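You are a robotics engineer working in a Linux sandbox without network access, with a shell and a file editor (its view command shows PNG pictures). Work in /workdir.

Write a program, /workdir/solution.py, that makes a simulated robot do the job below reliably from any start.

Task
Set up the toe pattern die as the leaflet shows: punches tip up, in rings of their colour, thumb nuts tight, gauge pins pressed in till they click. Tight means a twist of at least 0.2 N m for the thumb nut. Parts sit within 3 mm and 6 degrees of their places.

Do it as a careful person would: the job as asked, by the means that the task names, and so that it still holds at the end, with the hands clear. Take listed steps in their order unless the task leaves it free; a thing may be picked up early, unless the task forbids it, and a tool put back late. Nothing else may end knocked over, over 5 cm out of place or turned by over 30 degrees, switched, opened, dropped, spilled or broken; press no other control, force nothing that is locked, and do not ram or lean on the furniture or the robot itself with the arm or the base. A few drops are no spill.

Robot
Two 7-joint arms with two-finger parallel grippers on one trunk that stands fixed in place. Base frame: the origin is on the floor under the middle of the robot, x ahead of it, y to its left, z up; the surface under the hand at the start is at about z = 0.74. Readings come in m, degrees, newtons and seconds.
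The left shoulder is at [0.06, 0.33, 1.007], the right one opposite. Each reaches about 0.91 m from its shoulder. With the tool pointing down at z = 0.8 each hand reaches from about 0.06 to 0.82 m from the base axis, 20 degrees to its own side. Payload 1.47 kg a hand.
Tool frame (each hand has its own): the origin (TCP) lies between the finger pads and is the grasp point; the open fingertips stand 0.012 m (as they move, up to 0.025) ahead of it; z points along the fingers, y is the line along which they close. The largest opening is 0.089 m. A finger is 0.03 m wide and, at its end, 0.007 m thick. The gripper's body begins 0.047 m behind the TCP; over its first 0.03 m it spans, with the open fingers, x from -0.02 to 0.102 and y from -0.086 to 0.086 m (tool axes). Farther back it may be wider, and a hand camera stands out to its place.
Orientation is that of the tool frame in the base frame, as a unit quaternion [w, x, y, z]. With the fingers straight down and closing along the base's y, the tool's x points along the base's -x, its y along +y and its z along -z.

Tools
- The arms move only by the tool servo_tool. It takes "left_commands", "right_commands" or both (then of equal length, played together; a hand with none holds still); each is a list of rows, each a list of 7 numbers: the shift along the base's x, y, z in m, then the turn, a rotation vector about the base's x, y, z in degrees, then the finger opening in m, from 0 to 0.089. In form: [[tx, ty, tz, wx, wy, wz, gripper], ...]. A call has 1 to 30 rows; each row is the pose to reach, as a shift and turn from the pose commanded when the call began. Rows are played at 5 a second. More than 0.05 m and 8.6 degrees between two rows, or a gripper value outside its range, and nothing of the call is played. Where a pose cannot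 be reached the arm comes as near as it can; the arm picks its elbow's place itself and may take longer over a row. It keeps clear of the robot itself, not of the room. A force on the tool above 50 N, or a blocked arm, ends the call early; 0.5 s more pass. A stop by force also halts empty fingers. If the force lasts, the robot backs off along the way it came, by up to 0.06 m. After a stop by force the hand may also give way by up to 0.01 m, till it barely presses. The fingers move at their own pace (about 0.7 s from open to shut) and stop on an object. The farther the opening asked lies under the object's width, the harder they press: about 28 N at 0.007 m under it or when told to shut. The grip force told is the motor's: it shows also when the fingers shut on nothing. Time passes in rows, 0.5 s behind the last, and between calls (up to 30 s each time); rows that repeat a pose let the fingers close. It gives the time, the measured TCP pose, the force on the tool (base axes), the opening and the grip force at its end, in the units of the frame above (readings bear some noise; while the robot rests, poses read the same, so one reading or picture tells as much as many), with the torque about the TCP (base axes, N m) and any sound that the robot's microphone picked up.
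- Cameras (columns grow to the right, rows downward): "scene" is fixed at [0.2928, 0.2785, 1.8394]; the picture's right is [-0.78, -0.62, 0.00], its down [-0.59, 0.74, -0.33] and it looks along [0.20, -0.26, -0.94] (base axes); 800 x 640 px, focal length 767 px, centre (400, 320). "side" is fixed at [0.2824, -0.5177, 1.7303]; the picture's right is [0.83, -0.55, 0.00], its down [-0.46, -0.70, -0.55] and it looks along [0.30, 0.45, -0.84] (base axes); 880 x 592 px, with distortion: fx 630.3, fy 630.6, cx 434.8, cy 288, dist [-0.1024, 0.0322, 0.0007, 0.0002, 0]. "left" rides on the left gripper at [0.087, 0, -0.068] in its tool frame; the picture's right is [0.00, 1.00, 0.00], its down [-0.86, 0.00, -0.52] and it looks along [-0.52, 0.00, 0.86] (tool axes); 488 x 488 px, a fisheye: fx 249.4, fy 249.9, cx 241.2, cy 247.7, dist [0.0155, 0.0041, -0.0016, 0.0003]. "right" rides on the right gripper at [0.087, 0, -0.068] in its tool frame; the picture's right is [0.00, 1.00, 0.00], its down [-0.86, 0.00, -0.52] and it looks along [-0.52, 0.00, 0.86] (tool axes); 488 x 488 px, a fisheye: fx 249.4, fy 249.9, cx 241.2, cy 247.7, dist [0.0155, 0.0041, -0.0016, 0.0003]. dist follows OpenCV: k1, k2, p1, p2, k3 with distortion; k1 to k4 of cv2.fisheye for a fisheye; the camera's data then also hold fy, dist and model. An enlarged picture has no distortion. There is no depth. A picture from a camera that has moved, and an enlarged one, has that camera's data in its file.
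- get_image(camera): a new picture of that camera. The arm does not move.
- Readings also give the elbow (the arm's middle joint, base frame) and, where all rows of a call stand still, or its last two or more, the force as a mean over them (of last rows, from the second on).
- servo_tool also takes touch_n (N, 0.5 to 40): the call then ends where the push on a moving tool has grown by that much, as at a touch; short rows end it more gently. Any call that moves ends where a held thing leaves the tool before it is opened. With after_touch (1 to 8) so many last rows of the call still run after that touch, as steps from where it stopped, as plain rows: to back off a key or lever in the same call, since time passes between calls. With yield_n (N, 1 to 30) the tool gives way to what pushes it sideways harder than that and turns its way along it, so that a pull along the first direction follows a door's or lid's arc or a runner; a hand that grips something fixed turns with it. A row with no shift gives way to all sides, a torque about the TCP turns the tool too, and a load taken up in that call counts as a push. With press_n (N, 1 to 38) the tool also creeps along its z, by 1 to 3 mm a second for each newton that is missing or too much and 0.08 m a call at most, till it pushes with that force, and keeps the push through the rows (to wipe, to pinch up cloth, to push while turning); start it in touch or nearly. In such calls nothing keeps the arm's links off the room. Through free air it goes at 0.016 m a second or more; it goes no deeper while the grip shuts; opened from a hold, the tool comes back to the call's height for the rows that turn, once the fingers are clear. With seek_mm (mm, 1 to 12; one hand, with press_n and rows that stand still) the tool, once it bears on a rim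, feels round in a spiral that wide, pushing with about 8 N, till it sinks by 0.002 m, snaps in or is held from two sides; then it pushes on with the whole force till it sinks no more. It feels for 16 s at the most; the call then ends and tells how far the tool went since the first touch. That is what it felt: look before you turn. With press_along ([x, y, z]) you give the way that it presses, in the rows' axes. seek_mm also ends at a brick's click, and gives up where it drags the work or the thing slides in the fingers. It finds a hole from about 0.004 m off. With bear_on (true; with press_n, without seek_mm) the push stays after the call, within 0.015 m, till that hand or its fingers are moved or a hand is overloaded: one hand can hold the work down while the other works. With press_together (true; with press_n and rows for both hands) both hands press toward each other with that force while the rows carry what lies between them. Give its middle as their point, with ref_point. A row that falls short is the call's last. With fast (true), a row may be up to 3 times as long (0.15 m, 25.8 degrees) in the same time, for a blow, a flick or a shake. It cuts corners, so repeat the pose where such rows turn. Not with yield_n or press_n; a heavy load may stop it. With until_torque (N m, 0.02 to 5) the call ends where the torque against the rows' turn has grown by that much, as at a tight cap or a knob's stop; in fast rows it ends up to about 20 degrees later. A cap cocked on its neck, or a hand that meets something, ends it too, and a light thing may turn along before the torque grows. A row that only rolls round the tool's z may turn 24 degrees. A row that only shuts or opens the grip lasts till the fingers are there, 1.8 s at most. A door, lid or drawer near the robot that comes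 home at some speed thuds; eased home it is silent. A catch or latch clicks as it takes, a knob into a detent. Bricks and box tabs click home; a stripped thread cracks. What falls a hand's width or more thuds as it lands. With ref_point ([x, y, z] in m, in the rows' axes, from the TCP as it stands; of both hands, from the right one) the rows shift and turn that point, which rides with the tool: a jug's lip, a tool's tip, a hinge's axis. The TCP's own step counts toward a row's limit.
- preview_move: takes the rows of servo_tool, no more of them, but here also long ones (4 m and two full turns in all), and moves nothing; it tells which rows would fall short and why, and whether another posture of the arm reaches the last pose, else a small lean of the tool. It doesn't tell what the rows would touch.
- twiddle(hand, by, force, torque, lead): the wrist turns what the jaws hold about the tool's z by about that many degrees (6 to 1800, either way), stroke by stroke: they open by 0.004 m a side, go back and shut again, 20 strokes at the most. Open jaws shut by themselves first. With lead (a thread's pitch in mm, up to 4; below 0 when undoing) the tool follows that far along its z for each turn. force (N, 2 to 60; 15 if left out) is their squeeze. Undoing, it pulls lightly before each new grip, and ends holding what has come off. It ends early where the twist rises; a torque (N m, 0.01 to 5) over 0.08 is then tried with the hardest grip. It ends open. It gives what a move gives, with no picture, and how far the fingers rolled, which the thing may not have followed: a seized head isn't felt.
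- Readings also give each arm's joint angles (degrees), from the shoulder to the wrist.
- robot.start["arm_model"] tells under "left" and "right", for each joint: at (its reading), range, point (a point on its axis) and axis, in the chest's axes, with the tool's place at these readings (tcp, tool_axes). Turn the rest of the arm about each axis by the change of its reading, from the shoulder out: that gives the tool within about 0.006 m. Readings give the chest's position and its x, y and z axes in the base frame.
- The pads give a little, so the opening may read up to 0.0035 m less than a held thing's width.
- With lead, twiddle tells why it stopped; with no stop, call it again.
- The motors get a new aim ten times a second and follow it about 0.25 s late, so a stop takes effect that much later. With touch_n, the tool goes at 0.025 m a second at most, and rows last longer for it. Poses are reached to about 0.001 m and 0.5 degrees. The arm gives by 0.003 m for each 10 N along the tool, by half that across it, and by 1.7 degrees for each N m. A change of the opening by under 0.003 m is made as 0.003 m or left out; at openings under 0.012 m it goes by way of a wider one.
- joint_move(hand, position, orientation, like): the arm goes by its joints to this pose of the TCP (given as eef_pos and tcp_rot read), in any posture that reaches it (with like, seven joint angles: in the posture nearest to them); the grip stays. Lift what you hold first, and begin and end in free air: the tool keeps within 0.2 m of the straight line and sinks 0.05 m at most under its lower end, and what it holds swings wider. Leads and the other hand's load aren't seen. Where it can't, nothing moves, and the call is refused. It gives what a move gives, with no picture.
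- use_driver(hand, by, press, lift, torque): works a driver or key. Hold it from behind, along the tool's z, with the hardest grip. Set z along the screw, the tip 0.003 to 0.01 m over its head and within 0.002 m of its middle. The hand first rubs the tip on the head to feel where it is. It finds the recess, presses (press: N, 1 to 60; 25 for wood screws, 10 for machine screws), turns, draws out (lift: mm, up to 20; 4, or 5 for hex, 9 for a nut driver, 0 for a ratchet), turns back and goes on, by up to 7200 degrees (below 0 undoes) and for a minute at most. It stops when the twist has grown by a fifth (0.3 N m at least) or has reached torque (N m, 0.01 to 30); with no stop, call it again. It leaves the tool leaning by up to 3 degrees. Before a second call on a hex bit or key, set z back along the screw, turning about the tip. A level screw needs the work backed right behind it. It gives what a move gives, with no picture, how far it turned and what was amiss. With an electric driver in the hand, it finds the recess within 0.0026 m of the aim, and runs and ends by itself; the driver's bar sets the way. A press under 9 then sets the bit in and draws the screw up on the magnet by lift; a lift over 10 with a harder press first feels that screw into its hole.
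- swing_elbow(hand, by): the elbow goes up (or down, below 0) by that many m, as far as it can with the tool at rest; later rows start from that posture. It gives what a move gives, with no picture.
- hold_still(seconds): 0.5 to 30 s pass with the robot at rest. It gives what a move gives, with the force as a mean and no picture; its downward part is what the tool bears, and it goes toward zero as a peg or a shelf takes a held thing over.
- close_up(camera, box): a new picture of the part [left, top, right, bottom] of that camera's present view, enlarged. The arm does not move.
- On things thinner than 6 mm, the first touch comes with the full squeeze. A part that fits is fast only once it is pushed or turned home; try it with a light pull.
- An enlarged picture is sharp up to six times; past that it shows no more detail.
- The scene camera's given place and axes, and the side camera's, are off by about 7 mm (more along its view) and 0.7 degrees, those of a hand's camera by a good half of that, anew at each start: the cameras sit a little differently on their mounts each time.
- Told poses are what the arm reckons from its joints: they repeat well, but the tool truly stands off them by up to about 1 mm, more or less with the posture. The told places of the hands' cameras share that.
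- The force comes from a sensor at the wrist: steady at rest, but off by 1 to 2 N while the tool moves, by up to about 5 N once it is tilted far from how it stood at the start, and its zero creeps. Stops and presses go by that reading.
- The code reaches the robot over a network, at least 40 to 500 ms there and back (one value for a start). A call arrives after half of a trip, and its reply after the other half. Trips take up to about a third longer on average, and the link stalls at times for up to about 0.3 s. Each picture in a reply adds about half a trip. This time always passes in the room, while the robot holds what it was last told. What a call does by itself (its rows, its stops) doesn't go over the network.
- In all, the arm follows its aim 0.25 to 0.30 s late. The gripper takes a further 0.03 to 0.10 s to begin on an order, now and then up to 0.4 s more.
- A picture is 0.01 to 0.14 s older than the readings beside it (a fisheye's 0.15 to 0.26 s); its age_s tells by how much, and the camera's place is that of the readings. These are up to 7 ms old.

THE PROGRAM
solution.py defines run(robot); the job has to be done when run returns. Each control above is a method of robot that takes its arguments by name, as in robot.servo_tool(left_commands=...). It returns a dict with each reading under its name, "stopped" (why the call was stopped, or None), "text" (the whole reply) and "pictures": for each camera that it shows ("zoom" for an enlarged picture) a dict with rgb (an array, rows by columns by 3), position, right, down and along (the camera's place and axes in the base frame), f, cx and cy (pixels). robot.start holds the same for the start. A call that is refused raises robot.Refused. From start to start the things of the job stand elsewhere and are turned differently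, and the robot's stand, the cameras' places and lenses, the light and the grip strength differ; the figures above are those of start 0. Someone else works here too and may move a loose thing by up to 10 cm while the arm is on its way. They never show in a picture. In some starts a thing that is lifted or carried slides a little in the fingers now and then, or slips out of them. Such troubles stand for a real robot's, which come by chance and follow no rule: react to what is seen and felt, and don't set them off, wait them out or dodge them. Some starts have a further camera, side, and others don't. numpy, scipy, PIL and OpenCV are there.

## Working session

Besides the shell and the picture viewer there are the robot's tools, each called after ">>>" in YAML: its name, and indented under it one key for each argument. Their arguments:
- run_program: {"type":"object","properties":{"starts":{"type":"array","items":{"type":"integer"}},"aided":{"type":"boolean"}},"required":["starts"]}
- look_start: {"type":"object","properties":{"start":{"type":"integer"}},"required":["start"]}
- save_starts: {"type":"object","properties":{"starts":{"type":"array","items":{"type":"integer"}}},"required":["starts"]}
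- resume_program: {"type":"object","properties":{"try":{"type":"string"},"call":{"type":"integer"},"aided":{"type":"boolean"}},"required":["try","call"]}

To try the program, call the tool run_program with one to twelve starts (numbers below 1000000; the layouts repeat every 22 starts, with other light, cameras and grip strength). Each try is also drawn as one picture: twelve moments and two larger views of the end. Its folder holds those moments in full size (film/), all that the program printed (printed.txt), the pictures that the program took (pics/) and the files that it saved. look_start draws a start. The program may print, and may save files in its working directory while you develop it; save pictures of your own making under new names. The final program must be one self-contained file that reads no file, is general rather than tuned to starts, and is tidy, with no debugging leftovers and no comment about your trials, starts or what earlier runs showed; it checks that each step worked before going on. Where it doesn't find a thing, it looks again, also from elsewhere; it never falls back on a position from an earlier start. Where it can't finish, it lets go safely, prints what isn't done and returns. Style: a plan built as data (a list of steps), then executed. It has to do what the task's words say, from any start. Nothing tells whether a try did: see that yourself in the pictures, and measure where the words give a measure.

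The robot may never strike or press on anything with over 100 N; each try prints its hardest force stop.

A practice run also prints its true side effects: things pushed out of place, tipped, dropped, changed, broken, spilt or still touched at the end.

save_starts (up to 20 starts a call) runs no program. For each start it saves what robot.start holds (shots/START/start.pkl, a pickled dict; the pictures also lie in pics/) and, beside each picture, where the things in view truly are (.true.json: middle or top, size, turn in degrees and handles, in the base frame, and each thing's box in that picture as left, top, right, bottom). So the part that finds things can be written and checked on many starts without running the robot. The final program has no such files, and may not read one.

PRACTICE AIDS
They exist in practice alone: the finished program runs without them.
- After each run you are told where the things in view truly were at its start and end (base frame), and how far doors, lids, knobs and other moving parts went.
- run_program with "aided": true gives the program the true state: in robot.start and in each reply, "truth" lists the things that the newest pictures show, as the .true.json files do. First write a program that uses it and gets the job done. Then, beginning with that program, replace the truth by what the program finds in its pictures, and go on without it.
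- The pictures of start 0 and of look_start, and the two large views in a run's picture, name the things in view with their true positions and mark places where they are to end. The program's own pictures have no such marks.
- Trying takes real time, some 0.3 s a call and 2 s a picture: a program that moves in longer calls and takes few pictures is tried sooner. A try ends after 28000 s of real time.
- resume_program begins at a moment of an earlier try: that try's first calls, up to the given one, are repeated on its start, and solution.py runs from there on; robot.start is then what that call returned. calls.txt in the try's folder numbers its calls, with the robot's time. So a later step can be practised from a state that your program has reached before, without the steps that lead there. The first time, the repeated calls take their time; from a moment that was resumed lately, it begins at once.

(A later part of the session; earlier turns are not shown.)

```bash
cd /workdir; cat src/p2_vision.py
```

```text
# ---------------------------------------------------------------- the hand's shape

def finger_length(gap):
    """How far the fingertips stand ahead of the TCP."""
    return np.interp(gap, (0, 8, 20, 40, 56, 70, 89), (24.4, 25.1, 25.5, 24.2, 22.2, 18.8, 12.4))


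def hand_boxes(gap):
    """The gripper as boxes (low corner, high corner) in the tool frame; the last three are its camera and wrist."""
    tip, inner = finger_length(gap), gap / 2
    finger = [((-12, inner, tip - 3), (12, inner + 7, tip)),
              ((-15, inner, tip - 38), (15, inner + 7, tip - 3)),
              ((-6, inner + 7, tip - 38), (6, inner + 11, tip - 9)),
              ((-16, inner, tip - 52), (16, inner + 18, tip - 38)),
              ((-19, inner / 2, -77), (19, min(inner + 42, 86), tip - 52))]
    mirrored = [((a[0], -b[1], a[2]), (b[0], -a[1], b[2])) for a, b in finger]
    rest = [((-21, -55, -77), (21, 55, -47)), ((-39, -55, -160), (39, 55, -77)),
            ((70, -17, -88), (104, 17, -50)), ((30, -10, -150), (100, 10, -88)),
            ((-48, -48, -300), (48, 48, -160))]
    return np.array(finger + mirrored + rest, float)


def box_points(low, high, spacing):
    """Points spread over a box's faces."""
    axes = [np.linspace(a, b, 2 + int((b - a) / spacing)) for a, b in zip(low, high)]
    grid = np.stack(np.meshgrid(*axes), -1).reshape(-1, 3)
    return grid[((grid == low) | (grid == high)).any(1)]


# ---------------------------------------------------------------- pictures

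class View:
    """A picture with its camera. Screens are boxes (pose, low, high) that hide what lies behind them."""

    def __init__(self, picture, correction=np.eye(4), screens=()):
        self.picture, self.screens = picture, list(screens)
        self.rgb = picture["rgb"].astype(np.float32)
        u, _, v = np.linalg.svd(np.column_stack([picture[axis] for axis in ("right", "down", "along")]))
        self.told = rigid(u @ v, 1000 * np.asarray(picture["position"]))
        self.pose = self.told @ correction
        self.size = np.array(self.rgb.shape[1::-1])

    def pixels(self, local):
        """Array coordinates of points given in the camera's frame."""
        lens = self.picture
        x, y, z = np.moveaxis(local, -1, 0)
        if lens.get("model") == "fisheye":
            r = np.hypot(x, y) + 1e-9
            angle = np.arctan2(r, z)
            scale = angle * np.polyval([*lens["dist"][::-1], 1], angle ** 2) / r
            u, v = x * scale, y * scale
        else:
            u, v = x / np.maximum(z, 1), y / np.maximum(z, 1)
            if "dist" in lens:
                k1, k2, p1, p2, k3 = lens["dist"]
                r2 = np.minimum(u * u + v * v, 1.5)
                scale = np.polyval([k3, k2, k1, 1], r2)
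                u, v = (u * scale + 2 * p1 * u * v + p2 * (r2 + 2 * u * u),
                        v * scale + 2 * p2 * u * v + p1 * (r2 + 2 * v * v))
        return np.stack([u * lens["f"] + lens["cx"], v * lens.get("fy", lens["f"]) + lens["cy"]], -1) - 0.5

    def project(self, points):
        return self.pixels(apply(inverse(self.pose), points))

    def pixel_size(self, point):
        return np.linalg.norm(point - self.pose[:3, 3]) / self.picture["f"]

    def sees(self, points):
        pixels = self.project(points)
        seen = ((pixels > 3) & (pixels < self.size - 4)).all(-1)
        if self.picture.get("model") == "fisheye":
            seen &= np.linalg.norm(pixels - self.size / 2, axis=-1) < self.size.min() / 2
        for pose, low, high in self.screens:
            eye = apply(inverse(pose), self.pose[:3, 3])
            way = apply(inverse(pose), points) - eye + 1e-9
            a, b = (low - eye) / way, (high - eye) / way
            enter, leave = np.minimum(a, b).max(-1), np.maximum(a, b).min(-1)
            seen &= ~((enter < leave) & (enter > 0) & (enter < 0.995))
        return seen

    def colours(self, points):
        return sample(self.rgb, self.project(points))

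    def trace(self, points, tangents):
        """Where a curve lies in the picture, and its normals there."""
        pixels = self.project(points)
        along = self.project(points + 0.05 * tangents) - pixels
        along /= np.linalg.norm(along, axis=1, keepdims=True) + 1e-12
        return pixels, along[:, ::-1] * (-1, 1)

    def edges(self, pixels, normals, reach):
        """The offset of the strongest edge within reach along each normal; NaN where there is none."""
        steps = np.arange(-reach - 2.5, reach + 2.75, 0.5)
        across = pixels[:, None] + steps[:, None] * normals[:, None]
        sideways = (normals[:, ::-1] * (-1, 1))[:, None]
        profile = sum(sample(self.rgb, across + k * sideways) for k in (-1, 0, 1)) / 3
        slope = np.linalg.norm(cv2.filter2D(profile, -1, np.array([[-1, -3, -4, 0, 4, 3, 1]]) / 13), axis=-1)
        row, peak = np.arange(len(pixels)), slope[:, 5:-5].argmax(1) + 5
        a, b, c = (slope[row, peak + k] for k in (-1, 0, 1))
        offset = steps[peak] + 0.25 * (a - c) / np.minimum(a - 2 * b + c, -1e-6)
        return np.where((b >= a) & (b >= c) & (b > 2.5), offset, np.nan)


def sample(image, pixels):
    flat = np.asarray(pixels, np.float32).reshape(-1, 2)
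    grid = np.pad(flat, ((0, -len(flat) % 1024), (0, 0))).reshape(-1, 1024, 2)
    values = cv2.remap(image, grid, None, cv2.INTER_LINEAR, borderMode=cv2.BORDER_REPLICATE)
    return values.reshape(-1, *image.shape[2:])[:len(flat)].reshape(*pixels.shape[:-1], *image.shape[2:])


def shown_outline(view, shape, pose):
    """The part of a shape's outline that the view shows, in the shape's own frame."""
    points, tangents = shape.outline(apply(inverse(pose), view.pose[:3, 3]))
    seen = view.sees(apply(pose, points))
    return points[seen], tangents[seen]


def nudged(shape, pose, step):
    """The pose of a shape moved by a step (as in motion) that turns about the middle of its top."""
    return pose @ at(z=shape.high[2]) @ motion(step) @ at(z=-shape.high[2])


def snap(view, shape, pose, spans):
    """Of a grid of steps within spans, the one that best lays the outline on edges, and its spacing in pixels."""
    points, tangents = shown_outline(view, shape, pose)
    if len(points) < 12:
        return np.zeros(6), 0.0
    top, pixel = pose @ at(z=shape.high[2]), view.pixel_size(pose[:3, 3])
    points, tangents = (a[::1 + len(a) // 200] for a in (points - (0, 0, shape.high[2]), tangents))
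    lever = np.radians(np.linalg.norm(points, axis=1).max())
    extent = np.array(spans, float) * (1, 1, 1, lever, lever, lever)
    spacing = 1.5 * pixel
    while np.prod(2 * np.ceil(extent / spacing) + 1) > 5000:
        spacing *= 1.15
    grid = np.array(list(product(*(np.linspace(-span, span, 2 * int(n) + 1)
                                   for span, n in zip(spans, np.ceil(extent / spacing))))))
    turns = Rotation.from_rotvec(grid[:, 3:], degrees=True).as_matrix()
    pixels = view.project(apply(top, points @ turns.transpose(0, 2, 1) + grid[:, None, :3]))
    _, normals = view.trace(apply(top, points), tangents @ pose[:3, :3].T)
    blur = max(1.0, 0.5 * spacing / pixel)
    smooth = cv2.GaussianBlur(np.sqrt(view.rgb + 8), None, blur)
    slope = np.linalg.norm(sample(smooth, pixels + blur * normals) - sample(smooth, pixels - blur * normals), axis=-1)
    score = (slope / (slope + 0.8)).mean(1)
    return grid[score.argmax()], spacing / pixel


Fit = namedtuple("Fit", "pose support shown")


def fit(view, shape, guess, doubts, *searches):
    """The pose near guess that lays the shape's outline on the view's edges.

    Doubts are the likely errors of guess, and each search the spans within which the shape is first sought,
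    both as steps. Support is the share of the outline in sight that lies on an edge, shown the count of its points.
    """
    step, spacing = np.zeros(6), 2.0
    for spans in searches:
        change, spacing = snap(view, shape, nudged(shape, guess, step), spans)
        step = step + change
    stiffness = (np.array(doubts, float) + 1e-3) ** -2
    pixel = view.pixel_size(guess[:3, 3])
    for reach in (max(3.0, 1.5 * spacing), max(2.0, 0.7 * spacing), 2.0, 1.5):
        pose = nudged(shape, guess, step)
        points, tangents = shown_outline(view, shape, pose)
        if len(points) < 12:
            return Fit(guess, 0.0, len(points))
        pixels, normals = view.trace(apply(pose, points), tangents @ pose[:3, :3].T)
        miss = np.nan_to_num(view.edges(pixels, normals, reach), nan=1e3)
        slopes = np.column_stack([((view.project(apply(nudged(shape, guess, step + 0.01 * unit), points)) - pixels)
                                   * normals).sum(1) / 0.01 for unit in np.eye(6)])
        noise = len(points) * (0.04 ** 2 + (0.012 / pixel) ** 2)
        change = np.zeros(6)
        for _ in range(10):
            weight = 1 / (1 + ((miss - slopes @ change) / max(0.35, reach / 5)) ** 2) / noise
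            change = np.linalg.solve(slopes.T * weight @ slopes + np.diag(stiffness),
                                     slopes.T * weight @ miss - stiffness * step)
        step = step + change
    return Fit(nudged(shape, guess, step), (abs(miss - slopes @ change) < 0.6 + 0.08 / pixel).mean(), len(points))


def calibration(views, shape, guess):
    """How a hand's camera sits off its told place, and the pose of a slab on the bench that its views show.

    Also gives how many of the views bear them out.
    """
    corners = [(x, y, shape.height) for x in (-60, 60) for y in (-115, 0, 115)]
    likely = np.array([5, 5, 9, 0.6, 0.6, 0.6, 20, 20, 0.05, 0.1, 0.1, 1])

    def misses(steps):
        points = apply(guess @ motion(steps[6:]), corners)
        return np.concatenate([(view.pixels(apply(inverse(view.told @ motion(steps[:6])), points)) - seen).ravel()
                               * 2 * support ** 6 for view, seen, support in sightings] + [steps / likely])

    steps = np.zeros(12)
    for span in (18, 6):
        sightings = []
        for view in views:
            view.pose = view.told @ motion(steps[:6])
            found = fit(view, shape, guess @ motion(steps[6:]), (10, 10, 5, 1, 1, 2),
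                        (span, span, 0, 0, 0, 2), (span / 2, span / 2, span, 0, 0, 0))
            sightings.append((view, view.project(apply(found.pose, corners)), found.support))
        steps = least_squares(misses, steps).x
    return motion(steps[:6]), guess @ motion(steps[6:]), sum(support > 0.8 for _, _, support in sightings)


# ---------------------------------------------------------------- finding things on the bench

CELL = 2.0
BENCH = np.stack(np.meshgrid(np.arange(250, 1050, CELL), np.arange(-750, 700, CELL), indexing="ij"), -1)


def ramp(value, low, high):
    return np.clip((value - low) / (high - low), 0, 1)


def hues(rgb):
    """How much each colour, given relative to the bench's grey, looks like each material."""
    r, g, b = np.moveaxis(rgb, -1, 0)
    total = r + g + b + 0.15
    warm, red, yellow = (r - b) / total, (r - g) / total, (np.minimum(r, g) - b) / total
    plain = 1 - ramp(rgb.max(-1) - rgb.min(-1), 0.15, 0.3)
    return {"blue": ramp(-warm, 0.08, 0.16) * ramp(total, 0.9, 1.3),
            "red": ramp(red, 0.2, 0.3) * (1 - ramp(yellow, 0.08, 0.14)),
            "wood": ramp(warm, 0.06, 0.12) * (1 - ramp(red, 0.2, 0.3)) * (1 - ramp(yellow, 0.16, 0.22)),
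            "yellow": ramp(yellow, 0.13, 0.2) * ramp(red, -0.05, 0.0),
            "green": ramp(-red, 0.1, 0.2) * ramp(g - b, 0.0, 0.1),
            "dark": (1 - ramp(total, 1.6, 2.4)) * plain,
            "light": ramp(total, 1.5, 4.5) * plain}


class TopView:
    """Whole pictures laid together onto the level plane at height z."""

    def __init__(self, views, z):
        points = np.dstack([BENCH, np.full(BENCH.shape[:2], z)])
        layers, weights = [], []
        for view in views:
            seen = view.sees(points[::2, ::2]).repeat(2, 0).repeat(2, 1)[:len(points), :points.shape[1]]
            rgb = view.colours(points)
            middle = seen & (BENCH[..., 0] < 750) & (abs(BENCH[..., 1]) < 500)
            layers.append(hues(rgb / (np.median(rgb[middle], axis=0) + 1) if middle.any() else rgb))
            weights.append(seen * (500 / np.linalg.norm(points - view.pose[:3, 3], axis=-1)) ** 6)
        total = sum(weights)
        self.hue = {name: sum(layer[name] * weight for layer, weight in zip(layers, weights)) / (total + 1e-9)
                    for name in layers[0]}
        self.hue["light"][total == 0] = 0.5

    def slabs(self, shape, hue, z, allowed):
        """The likeliest poses for a slab of that hue whose middle lies in the allowed cells."""
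        half = int((np.hypot(shape.width, shape.length) / 2 + 12) / CELL)
        cells = np.dstack([*np.mgrid[-half:half + 1, -half:half + 1] * CELL, np.zeros((2 * half + 1,) * 2)])
        yaws, scores = range(-90, 90, 5), []
        for yaw in yaws:
            local = apply(at(yaw=-yaw), cells)
            out = (abs(local[..., :2]) - shape.high[:2]).max(-1)
            holes = np.zeros(out.shape, bool)
            for x, y, radius in shape.circles:
                holes |= np.hypot(local[..., 0] - x, local[..., 1] - y) < min(radius, 5.5)
            face, around = (out < 0) & ~holes, (out > 2) & (out < 12)
            kernel = face / face.sum() - around / around.sum()
            if hue == "light":
                kernel = 0.5 * kernel + 2 * (face / face.sum() - holes / holes.sum())
            scores.append(cv2.filter2D(self.hue[hue].astype(np.float32), -1, kernel.astype(np.float32)))
        score, turn = np.max(scores, 0) * allowed, np.argmax(scores, 0)
        poses = []
        while len(poses) < 3 and score.max() > 0.25:
            cell = np.unravel_index(score.argmax(), score.shape)
            poses.append(at(*BENCH[cell], z, yaws[turn[cell]]))
            score[np.linalg.norm(BENCH - BENCH[cell], axis=-1) < 30] = 0
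        return poses

    def spots(self, hue, allowed):
        """The middles (x, y) of the small patches of that hue, the largest first."""
        mask = cv2.morphologyEx((self.hue[hue] > 0.4).astype(np.uint8), cv2.MORPH_CLOSE, np.ones((3, 3)))
        _, _, stats, middles = cv2.connectedComponentsWithStats(mask)
        found = [(area, BENCH[int(row + 0.5), int(column + 0.5)])
                 for (_, _, width, height, area), (column, row) in zip(stats[1:], middles[1:])
                 if area * CELL ** 2 > 60 and max(width, height) * CELL < 75 and allowed[int(row), int(column)]]
        return [place for _, place in sorted(found, key=lambda item: -item[0])]
```

```bash
cd /workdir; cat src/p3_arm.py
```

```text
# ---------------------------------------------------------------- the arms

class Setback(Exception):
    """Something went wrong that a new attempt may mend."""


class Linkage:
    """An arm's joints, to foresee where its elbow goes: the arm follows a path with the least joint motion."""

    def __init__(self, start, side):
        model = start["arm_model"][side]
        self.chest = rigid(np.transpose(start["chest axes"]), 1000 * np.array(start["chest position"]))
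        self.points, self.rest = 1000 * np.array(model["point"]), np.array(model["at"])
        self.axes = np.array(model["axis"]) / np.linalg.norm(model["axis"], axis=1, keepdims=True)
        self.tool = rigid(np.transpose(model["tool_axes"]), 1000 * np.array(model["tcp"]))

    def place(self, joints):
        """The joints' points and axes, and the tool's pose."""
        link, points, axes = self.chest, [], []
        for point, axis, angle in zip(self.points, self.axes, joints - self.rest):
            points.append(apply(link, point))
            axes.append(link[:3, :3] @ axis)
            link = link @ at(*point) @ motion(np.r_[0, 0, 0, axis * angle]) @ at(*-point)
        return np.array(points), np.array(axes), link @ self.tool

    def follow(self, joints, goal, swing=0.0):
        """The joints with the tool brought to a nearby goal, and the elbow swung round by about swing."""
        for turn in (swing, 0):
            points, axes, tool = self.place(joints)
            slopes = np.hstack([np.cross(axes, tool[:3, 3] - points) / 300, axes]).T
            error = np.r_[(goal[:3, 3] - tool[:3, 3]) / 300, cv2.Rodrigues(goal[:3, :3] @ tool[:3, :3].T)[0].ravel()]
            step = slopes.T @ np.linalg.solve(slopes @ slopes.T + 1e-4 * np.eye(6), error)
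            free = np.linalg.svd(slopes)[2][-1]
            joints = joints + np.degrees(step) + turn * np.sign(np.linalg.det([*slopes, free])) * free
        return joints

    def swings(self, joints, pose):
        """Ways to other postures that hold the tool at the pose, each as a list of postures a short swing apart."""
        for swing in (-12, 12):
            way = [joints]
            for _ in range(7):
                way.append(self.follow(self.follow(way[-1], pose, swing), pose, swing))
                if (abs(way[-1]) > 170).any():
                    break
                yield way[1:]

    def excess(self, joints, poses, wall):
        """How far, on the way through the poses, the elbow's housing passes the wall or a joint its easy range."""
        worst = -np.inf
        for pose in poses:
            joints = self.follow(joints, pose)
            points, axes, _ = self.place(joints)
            worst = max(worst, points[3, 1] + 65 * abs(axes[3, 1]) + 62 - wall, *(abs(joints[[0, 2]]) - 80) / 2)
        return worst


class Arm:
    """One arm with its gripper and camera. Its aim is the commanded (x, y, z, heading, lean, roll)."""

    def __init__(self, robot, side):
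        self.robot, self.side = robot, side
        self.outward = 1 if side == "left" else -1
        self.shoulder = np.array([60, 330 * self.outward, 1007])
        self.linkage = Linkage(robot.start, side)
        self.heard = ""
        self.read(robot.start)
        self.take_aim()
        self.opening = self.gap
        self.lens = robot.start["pictures"][side]
        self.mount = inverse(self.pose) @ View(self.lens).told
        self.correction = np.eye(4)
        self.load, self.hold = None, None

    def read(self, reply):
        w, x, y, z = reply[self.side + "_tcp_rot"]
        self.pose = rigid(Rotation.from_quat([x, y, z, w]).as_matrix(), 1000 * np.array(reply[self.side + "_eef_pos"]))
        self.gap = 1000 * reply[self.side + "_finger_gap"]
        self.joints = np.array(reply[self.side + "_joint angles"])
        self.force = np.array(reply[self.side + "_wrist_force"])
        self.stopped = reply.get("stopped") or ""
        self.heard += str(reply.get("heard") or "")

    # ---- where it can go

    @property
    def aimed(self):
        return tool_pose(self.aim[:3], *self.aim[3:])

    def take_aim(self):
        """Takes the measured pose for the commanded one, till readings at rest in free air tell better."""
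        self.aim = self.coordinates(self.pose, self.bearing(self.pose) + self.outward * self.joints[6])
        self.readings = 0

    def bearing(self, pose):
        return np.degrees(np.arctan2(pose[..., 1, 3] - self.shoulder[1], pose[..., 0, 3] - self.shoulder[0]))

    def coordinates(self, tool, near=None):
        """A tool pose as an aim, with the heading wound so that the wrist stays within its range."""
        near = self.bearing(tool) if near is None else near
        heading, lean, roll = attitude_of(tool)
        return np.r_[tool[:3, 3], near + wrapped(heading - near), lean, roll]

    def winding(self, tool):
        return abs(wrapped(yaw_of(tool) - self.bearing(tool)))

    def spare_reach(self, tool, lift=0.0):
        axis = tool[..., :3, 2]
        wrist = tool[..., :3, 3] + (0, 0, lift) - 246.8 * axis - self.shoulder
        along = (wrist * axis).sum(-1)
        return 641 - np.hypot(along, np.linalg.norm(np.cross(wrist, axis), axis=-1) - 76)

    def drawn_in(self, tool):
        """The tool pose, brought toward the shoulder till it is well within reach."""
        inward = np.r_[self.shoulder[:2] - tool[:2, 3], 0]
        for share in np.arange(0, 0.5, 0.004):
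            if self.spare_reach(shifted(tool, share * inward)) > 2:
                break
        return shifted(tool, share * inward)

    def course(self, poses, stride):
        """Aims at most stride apart that lead from the present aim through the poses."""
        aims = [self.aim]
        for pose in poses:
            goal = self.coordinates(pose)
            change = goal - aims[-1]
            count = max(np.linalg.norm(change[:3]) / stride, abs(change[3:]).sum() / 8, 1)
            aims += list(np.linspace(aims[-1], goal, int(np.ceil(count)) + 1)[1:])
        return aims[1:]

    # ---- moving

    def play(self, aims, **options):
        """Runs through the aims in one call. Tells whether it got there; only what options ask for may stop it."""
        start, back = self.aim, self.aimed[:3, :3].T
        rows = [[*(aim[:3] - start[:3]) / 1000,
                 *Rotation.from_matrix(tool_pose(aim[:3], *aim[3:])[:3, :3] @ back).as_rotvec(degrees=True),
                 min(self.opening, 89) / 1000] for aim in aims]
        self.read(self.robot.servo_tool(**{self.side + "_commands": np.array(rows).tolist()}, **options))
        self.aim, way = aims[-1], aims[-1] - start
        touched = "touch_n" in options and "as was asked" in self.stopped
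        if touched:
            self.aim = start + way * ((self.pose[:3, 3] - start[:3]) @ way[:3]) / (way[:3] @ way[:3] + 1e-9)
        elif self.stopped or "press_n" in options:
            self.take_aim()
        if self.load and self.gap < self.load.shape.width - 5:
            kind, self.load = self.load.kind, None
            raise Setback(f"the {kind} slipped out of the fingers")
        if self.stopped and not touched and "press_n" not in options:
            raise Setback(f"the {self.side} arm was stopped: {self.stopped}")
        return not touched

    def move(self, *poses, opening=None, stride=40, rest=2):
        """Goes through the poses in free air."""
        self.opening = self.opening if opening is None else opening
        aims = self.course(poses, stride)
        aims += aims[-1:] * rest
        while aims:
            count = 30 if np.ptp([aim[3] for aim in [self.aim] + aims[:30]]) < 140 else 20
            self.play(aims[:count])
            aims = aims[count:]
        if rest:
            error = self.coordinates(self.pose, self.aim[3]) - self.aim
            if self.readings and np.linalg.norm(error[:3]) > 6:
                self.take_aim()
                raise Setback(f"the {self.side} arm fell short of its aim")
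            self.readings += 1
            self.aim = self.aim + error / min(self.readings, 6)

    def feel(self, pose, force, stride=2.5):
        """Goes straight to the pose, or till it touches with that force. Tells whether it got there."""
        aims = self.course([pose], max(stride, np.linalg.norm(pose[:3, 3] - self.aim[:3]) / 28))
        return self.play(aims + aims[-1:], touch_n=force)

    def push(self, point, goal, force):
        """Pushes a point (in the tool's frame) down to the goal, with that force at most. Tells whether it clicked.

        The arm yields sideways under load, so each step steers back.
        """
        self.heard, unloaded = "", self.force[2]
        for _ in range(45):
            x, y, z = goal - apply(self.pose, point)
            if self.heard or z > 0 or self.force[2] - unloaded > force:
                break
            self.play([self.aim + (x, y, -2, 0, 0, 0)] * 2)
        clicked = "snap" in self.heard or "click" in self.heard
        self.move(self.pose, rest=0)
        return clicked

    def grip(self, opening):
        self.opening = opening
        self.play([self.aim] * 3)

    def seek(self):
        """Feels round for the hole, pushing lightly down."""
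        self.play([self.aim] * 10, press_n=8, press_along=[0, 0, -1], seek_mm=3)

    def screw(self, degrees, torque):
        """Turns a nut by strokes. Tells whether the twist rose to the torque."""
        self.read(self.robot.twiddle(hand=self.side, by=degrees, torque=torque, lead=np.copysign(PITCH, degrees).item()))
        self.take_aim()
        self.opening = self.gap
        return "rose to the torque" in self.stopped

    def mind_posture(self, poses, wall):
        """Swings the elbow first where the way through the poses would wind the arm up or take it to the wall."""
        course, here = [tool_pose(aim[:3], *aim[3:]) for aim in self.course(poses, 40)], self.aimed
        excess = self.linkage.excess(self.joints, course, wall)
        if excess < 0:
            return
        rated = [(self.linkage.excess(way[-1], course, wall) + len(way), way) for way in self.linkage.swings(self.joints, here)]
        x, y, z, w = Rotation.from_matrix(here[:3, :3]).as_quat().tolist()
        for joints in min([(excess - 3, [])] + rated, key=lambda pair: pair[0])[1]:
            self.read(self.robot.joint_move(hand=self.side, position=(here[:3, 3] / 1000).tolist(),
                                            orientation=[w, x, y, z], like=joints.tolist()))

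    # ---- looking

    def screens(self):
        return [(self.pose, low - 0.5, high + 0.5) for low, high in hand_boxes(self.gap)[:-3]]

    def look(self):
        """A whole picture from the hand's camera."""
        return View(self.robot.get_image(camera=self.side)["pictures"][self.side], self.correction, self.screens())

    def zoom(self, shape, pose, margin):
        """An enlarged picture of where a shape at that pose would show."""
        corners = apply(pose, box_points(shape.low - margin, shape.high + margin, 40))
        whole = View(self.lens)
        pixels = whole.pixels(apply(inverse(self.pose @ self.mount @ self.correction), corners))
        low, high = np.clip(pixels.min(0), 30, whole.size - 70), np.clip(pixels.max(0), 70, whole.size - 30)
        grow = np.maximum(40 - (high - low), 0) / 2
        reply = self.robot.close_up(camera=self.side, box=[int(v) for v in (*(low - grow), *(high + grow))])
        return View(reply["pictures"]["zoom"], self.correction, self.screens())
```

```bash
cd /workdir; cat src/p4_bench.py src/p5_planner.py
```

```text
# ---------------------------------------------------------------- what is on the bench

class Thing:
    """A thing on the bench. Doubt is how far its pose may be off; step is the one for which it was set in place."""

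    def __init__(self, kind, pose, doubt=0.0):
        self.kind, self.pose, self.doubt = kind, pose, doubt
        self.step, self.clicked = None, False

    @property
    def shape(self):
        return SHAPES[self.kind]


@lru_cache(maxsize=None)
def hand_points(gap):
    """Points on the gripper, and the berth that each is given."""
    points = np.vstack([box_points(low, high, 3 if high[2] > -5 else 12) for low, high in hand_boxes(gap)])
    return points, 6 * ramp(-points[:, 2], 0, 50)


def levelled(pose, z):
    return at(*pose[:2, 3], z, yaw_of(pose))


class Bench:
    """The things as they were last seen, and the looks that find them. The bench's bounds count from the die."""

    LEFT_WALL, RIGHT_END, BACK_WALL = 595, -600, 355

    def __init__(self):
        self.things, self.holes = [], set()

    def all(self, *kinds):
        return [thing for thing in self.things if thing.kind in kinds]

    def one(self, kind):
        return next(iter(self.all(kind)), None)

    def loose(self, *kinds):
        return [thing for thing in self.all(*kinds) if not thing.step]

    def lacks(self, *kinds):
        return any(len(self.all(kind)) < max(1, sum(step.kind == kind for step in PLAN)) for kind in kinds)

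    def forget(self, things):
        self.things = [thing for thing in self.things if thing not in things]

    def middle(self):
        """The die's place (x, y); till it is found, the rightmost place that it may have."""
        return self.one("die").pose[:2, 3] if self.one("die") else np.array([640, -120])

    def lies_on(self, thing, kind):
        under = self.one(kind)
        return bool(under) and (abs(apply(inverse(under.pose), thing.pose[:3, 3])[:2]) < under.shape.high[:2]).all()

    # ---- room

    def room(self, points, berth, skip):
        """The least room round the points, as far as it is under 40."""
        least = 40.0
        for thing in self.things:
            near = points[:, 2] < thing.pose[2, 3] + np.linalg.norm(thing.shape.high * abs(thing.pose[2, :3]), 1) + least
            if thing not in skip and near.any():
                local = apply(inverse(thing.pose), points[near])
                close = box_distance(local, thing.shape.low, thing.shape.high) - berth[near] < least + thing.doubt
                if close.any():
                    least = min(least, (thing.shape.distance(local[close]) - berth[near][close]).min() - thing.doubt)
        return least

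    def clearance(self, tool, gap, skip=()):
        """The least room round the gripper."""
        points, berth = hand_points(round(gap))
        points = apply(tool, points)
        walls = self.middle() + (self.BACK_WALL, self.LEFT_WALL) - points[:, :2].max(0)
        return min(*walls, (points[:, 2] - TABLE - berth).min(), self.room(points, berth, skip))

    # ---- looking

    def screened(self, view, thing):
        """The view, told of the other things that may hide this one."""
        others = [(other.pose, other.shape.low, other.shape.high) for other in self.things
                  if other is not thing and other.kind not in ("leaflet", "lug")]
        return View(view.picture, inverse(view.told) @ view.pose, view.screens + others)

    def close_view(self, arm, thing, margin):
        return self.screened(arm.zoom(thing.shape, thing.pose, margin), thing)

    def measure(self, arm, thing, doubts, *searches):
        return fit(self.close_view(arm, thing, 6 + max(searches[0][:3])), thing.shape, thing.pose, doubts, *searches)

    def free_cells(self, *kinds):
        """The cells of the top view that lie on the bench, in front of the leaflet and off things of these kinds."""
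        x, y = np.moveaxis(BENCH - self.middle(), -1, 0)
        free = (y < self.LEFT_WALL) & (y > self.RIGHT_END) & (x < self.BACK_WALL)
        for thing in self.all("leaflet", *kinds):
            local = apply(inverse(thing.pose), np.dstack([BENCH, np.full(x.shape, TABLE)]))[..., :2]
            free &= ~((local > thing.shape.low[:2]) & (local < thing.shape.high[:2])).all(-1)
        return free

    def find_slab(self, kind, hue, heights, views, allowed):
        """Adds the likeliest slab of that kind and hue, lying at one of the heights."""
        shape, fits = SHAPES[kind], []
        for z in heights:
            for guess in TopView(views, z + shape.height).slabs(shape, hue, z, allowed):
                found = fit(nearest_view(views, guess), shape, guess, (10, 10, 1, 0.3, 0.3, 5), (10, 10, 0, 0, 0, 5))
                fits.append((found.support, levelled(found.pose, z)))
        support, pose = max(fits, key=lambda pair: pair[0], default=(0, None))
        if support > 0.35:
            self.things.append(Thing(kind, pose, 2))

    def find_leaflet(self, views):
        fits = [fit(view, SHAPES["leaflet"], self.one("die").pose @ at(145), (30, 30, 1, 0.5, 1, 6),
                    (55, 70, 0, 0, 0, 12)) for view in views]
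        best = max(fits, key=lambda found: found.support * found.shown)
        if best.support > 0.5:
            self.forget(self.all("leaflet"))
            self.things.append(Thing("leaflet", levelled(best.pose, TABLE), 6))

    def find_plates(self, views):
        for kind, hue in PLATES.items():
            if not self.one(kind):
                self.find_slab(kind, hue, (TABLE + 20, TABLE), views, self.free_cells("die", "block"))
        if self.one("backing plate") and not self.one("rack"):
            rack = levelled(self.one("backing plate").pose, TABLE)
            self.things += [Thing("rack", rack), Thing("rail", rack @ at(0, 67)), Thing("rail", rack @ at(0, -67))]

    def find_rings(self, arms, views):
        """Finds the springs and nuts from where the hands are."""
        allowed, spots = self.free_cells("block", "punch holder", *LYING_LOOSE), []
        for view in views:
            spots += [spot for spot in TopView([view], TABLE + 12).spots("yellow", allowed)
                      if all(np.linalg.norm(spot - other) > 15 for other in spots)]
        for spot in spots:
            guess = at(*spot, TABLE)
            arm = arms[views.index(nearest_view(views, guess))]
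            view = self.screened(arm.zoom(SHAPES["thumb nut"], guess, 14), None)
            fits = {kind: fit(view, SHAPES[kind], guess, (10, 10, 0.5, 0.3, 0.3, 0), (14, 14, 0, 0, 0, 0))
                    for kind in LYING_LOOSE}
            kind = max(fits, key=lambda kind: fits[kind].support)
            if fits[kind].support > 0.5 and all(apart(other.pose, fits[kind].pose) > 15
                                                for other in self.all(*LYING_LOOSE)):
                self.things.append(Thing(kind, levelled(fits[kind].pose, TABLE), 1.5))

    def follow_block(self, arm):
        """Measures the block anew and moves what stands in it along. Gives the picture."""
        block = self.one("block")
        view = arm.zoom(Slab(120, 200, 65), block.pose, 8)
        found = fit(view, block.shape, block.pose, (5, 5, 0.5, 0.2, 0.2, 3), (8, 8, 0, 0, 0, 3))
        if found.support < 0.5:
            raise Setback("the block is not where it was")
        change = levelled(found.pose, TABLE) @ inverse(block.pose)
        for thing in [thing for thing in self.things if self.lies_on(thing, "block")]:
            thing.pose, thing.doubt = change @ thing.pose, 0.5
        return view

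    def stock_block(self, arm):
        """Tells what stands in each hole of the block, from where the hand is."""
        view, block = self.follow_block(arm), self.one("block")
        wood = np.median(view.colours(apply(block.pose, [(x + 12, y + 14, 18) for x, y in SLOTS])), axis=0)
        screened = self.screened(view, None)
        for x, y in SLOTS:
            foot = block.pose @ at(x, y, SLOT_FLOOR)
            head, body = (np.median(view.colours(apply(foot, line((0, 0, low), (0, 0, high), 9)[0])), axis=0) / wood
                          for low, high in ((48, 58), (22, 32)))
            if head[1] > 1.8 * head[0]:
                kind = "gauge pin"
            elif body.max() < 0.3:
                kind = "medium punch"
            elif body[2] < 0.45 * body[0]:
                kind = "large punch"
            else:
                kind = "small punch"
            if fit(screened, SHAPES[kind], foot, (1, 1, 0.3, 1, 1, 0), (1.5, 1.5, 0, 0, 0, 0)).support > 0.4:
                self.things.append(Thing(kind, foot, 0.5))


def nearest_view(views, pose):
    return min(views, key=lambda view: apart(view.pose, pose) - 300 * view.sees(pose[None, :3, 3])[0])


# ---------------------------------------------------------------- choosing how to hold and set a part

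# A goal is a place for a part: its resting poses there, all as good as each other; how high over them the part may
# be let go and where it starts to go in; the thing that the place is measured from; how far the tool may lean.
Goal = namedtuple("Goal", "poses drop mouth guide most_lean push", defaults=[0])
Grip = namedtuple("Grip", "style cost gap tool")
Grasp = namedtuple("Grasp", "cost arm thing grip")
Setting = namedtuple("Setting", "cost pose drop")
LOOK_HEIGHT, HOVER = 45, 25
LEANS = (0, 2, 4, *range(7, 56, 4), -2, -4, *range(-7, -36, -4))


def open_gap(width):
    return width + (16 if width > 10 else 12)


def release_gap(width):
    return width + (8 if width > 10 else 5)


def headings(kind):
    return (-90, 90) if kind in PLATES else range(0, 360, 15)


def turned_round(kind, pose):
    """The poses in which a part looks as it does in this one."""
    return np.array([pose @ at(yaw=heading - headings(kind)[0]) for heading in headings(kind)])


@lru_cache(maxsize=None)
def grips(kind):
    """The ways to hold a part, as tool poses in its own frame. Those of one style differ only in heading."""
    shape, bite = SHAPES[kind], HANDLING[kind].bite
    styles = []
    offsets = (0,) if kind in PLATES else (0, -5, 5)
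    for lean, depth, offset in product(LEANS, {bite, min(bite, shape.height - 1.2)}, offsets):
        tips = tool_pose((0, 0, shape.height - depth), 0, lean)
        styles.append((abs(offset) / 5 + bite - depth, shape.width,
                       tips @ at(np.clip(lean / 4, -11, 11) + offset, 0, -finger_length(shape.width))))
    if kind == "punch holder":
        # Held across two opposite edges, it stays level in a hand that reaches farther by leaning sideways.
        across, roll = np.hypot(shape.width, shape.height), np.degrees(np.arctan2(shape.height, shape.width))
        styles += [(10, across, tool_pose((0, 0, shape.height / 2), 0, 0, side * roll) @ at(z=6 - finger_length(across)))
                   for side in (-1, 1)]
    return [Grip(style, cost, gap, at(yaw=heading) @ tool)
            for style, (cost, gap, tool) in enumerate(styles) for heading in headings(kind)]


def strain(bench, arm, tools, lift):
    """How awkward each tool pose is for the arm, there and lifted; infinite where it is out of the arm's range."""
    spare = np.minimum(arm.spare_reach(tools), arm.spare_reach(tools, lift))
    winding = arm.winding(tools)
    able = (spare > 0) & (winding < 160) & (arm.outward * (tools[..., 1, 3] - bench.middle()[1]) > -190)
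    return np.where(able, (180 - tilt_of(tools)) / 4 + winding / 40 + np.maximum(12 - spare, 0) / 2, np.inf)


def best_setting(bench, arm, thing, hold, gap, goal, budget=np.inf):
    """The best way to set a part, held so, on the goal; None where the hand has no room or reach."""
    tools = goal.poses @ inverse(hold)
    costs = np.where(180 - tilt_of(tools) <= goal.most_lean, strain(bench, arm, tools, goal.mouth + HOVER), np.inf)
    best = None
    for k in np.argsort(costs):
        for drop in np.linspace(0, goal.drop, 1 + int(np.ceil(goal.drop / 3))):
            if costs[k] + drop / 2 >= budget:
                break
            room = bench.clearance(raised(tools[k], drop), release_gap(gap), [thing])
            if room > 0.8:
                room = min(room, bench.clearance(raised(tools[k], drop), gap, [thing]))
            cost = costs[k] + drop / 2 + 3 * max(0, 2.5 - room)
            if room > 0.8 and cost < budget:
                best, budget = Setting(cost, goal.poses[k], drop), cost
    return best


def best_grasp(bench, arms, things, goal, final):
    """The best grasp on one of the things that also lets it be set on the goal; None where there is none."""
    ways = []
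    for thing, arm in product(things, arms):
        costs = strain(bench, arm, thing.pose @ np.array([grip.tool for grip in grips(thing.kind)]), LOOK_HEIGHT)
        costs += apart(thing.pose, at(*arm.shoulder)) / 200
        ways += [Grasp(cost + grip.cost, arm, thing, grip) for cost, grip in zip(costs, grips(thing.kind))
                 if cost < np.inf and not (final and grip.gap > thing.shape.width)]
    best, budget, settings = None, np.inf, {}
    for cost, arm, thing, grip in sorted(ways, key=lambda way: way.cost):
        if cost >= budget:
            break
        if (arm, grip.style) not in settings:
            settings[arm, grip.style] = best_setting(bench, arm, thing, inverse(grip.tool), grip.gap, goal, budget - cost)
        setting, room = settings[arm, grip.style], np.inf
        if not setting or cost + setting.cost >= budget:
            continue
        for height, gap in ((0, open_gap(grip.gap)), (0, grip.gap), (25, open_gap(grip.gap))):
            if room > 0.5:
                room = min(room, bench.clearance(raised(thing.pose @ grip.tool, height), gap, [thing]))
        cost += setting.cost + 3 * max(0, 2.5 - room)
        if room > 0.5 and cost < budget:
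            best, budget = Grasp(cost, arm, thing, grip), cost
    return best


def stopovers(bench, thing):
    """Free places within easy reach on which to put the thing down, the roomiest first."""
    block, rack, y = bench.one("block"), bench.one("rack"), bench.middle()[1]
    if thing.kind in STANDING_IN_BLOCK:
        places = [block.pose @ at(*slot, SLOT_FLOOR) for slot in bench.holes] if block else []
        drop, mouth, guide = 6, 13, block
    else:
        places = [at(x, y + offset, TABLE) for x in range(440, 640, 30) for offset in range(-150, 151, 30)]
        places += [rack.pose @ at(0, 0, 20)] if rack and thing.kind in PLATES else []
        drop, mouth, guide = 3, 0, None
    points, rated = box_points(thing.shape.low, thing.shape.high, 10), []
    for place in places:
        under = [thing, guide] + (bench.all("rack", "rail") if place[2, 3] > TABLE else [])
        room = bench.room(apply(place, points), np.zeros(len(points)), under)
        if room > 12:
            rated.append((apart(place, at(500, y)) / 20 - room - 2 * (place[2, 3] - TABLE), place))
    return [Goal(turned_round(thing.kind, place), drop, mouth, guide, 70)
            for _, place in sorted(rated, key=lambda pair: pair[0])[:4]]


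def choose_move(bench, arms, things, goal):
    """A grasp and where it takes the part: to the goal, or else to a stopover from which it can get there."""
    grasp = best_grasp(bench, arms, things, goal, True)
    if grasp:
        return grasp, goal
    for thing in things:
        for stopover in stopovers(bench, thing):
            grasp = best_grasp(bench, arms, [thing], stopover, False)
            if grasp and best_grasp(bench, arms, [Thing(thing.kind, stopover.poses[0])], goal, True):
                return grasp, stopover
    raise Setback(f"the hands cannot get at the {things[0].kind}")


def best_stance(bench, arms, thing, depth, gap):
    """An arm and the most upright tool pose that brings the fingertips to that depth under the middle of a part's top."""
    point = thing.pose[:3, 3] + (0, 0, thing.shape.height - depth)
    for lean in range(45):
        # Fingers that push while they lean do it with their lowest edge.
        tips = at(0 if gap else min(3 * lean, 10), 0, -finger_length(gap))
        tools = {arm: tool_pose(point, arm.bearing(thing.pose), lean) @ tips for arm in arms}
        arm = max(arms, key=lambda arm: arm.spare_reach(tools[arm]))
        if arm.spare_reach(tools[arm], 8) > (4 if gap else 10):
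            return arm, tools[arm]
    raise Setback(f"the {thing.kind} is out of reach")
```

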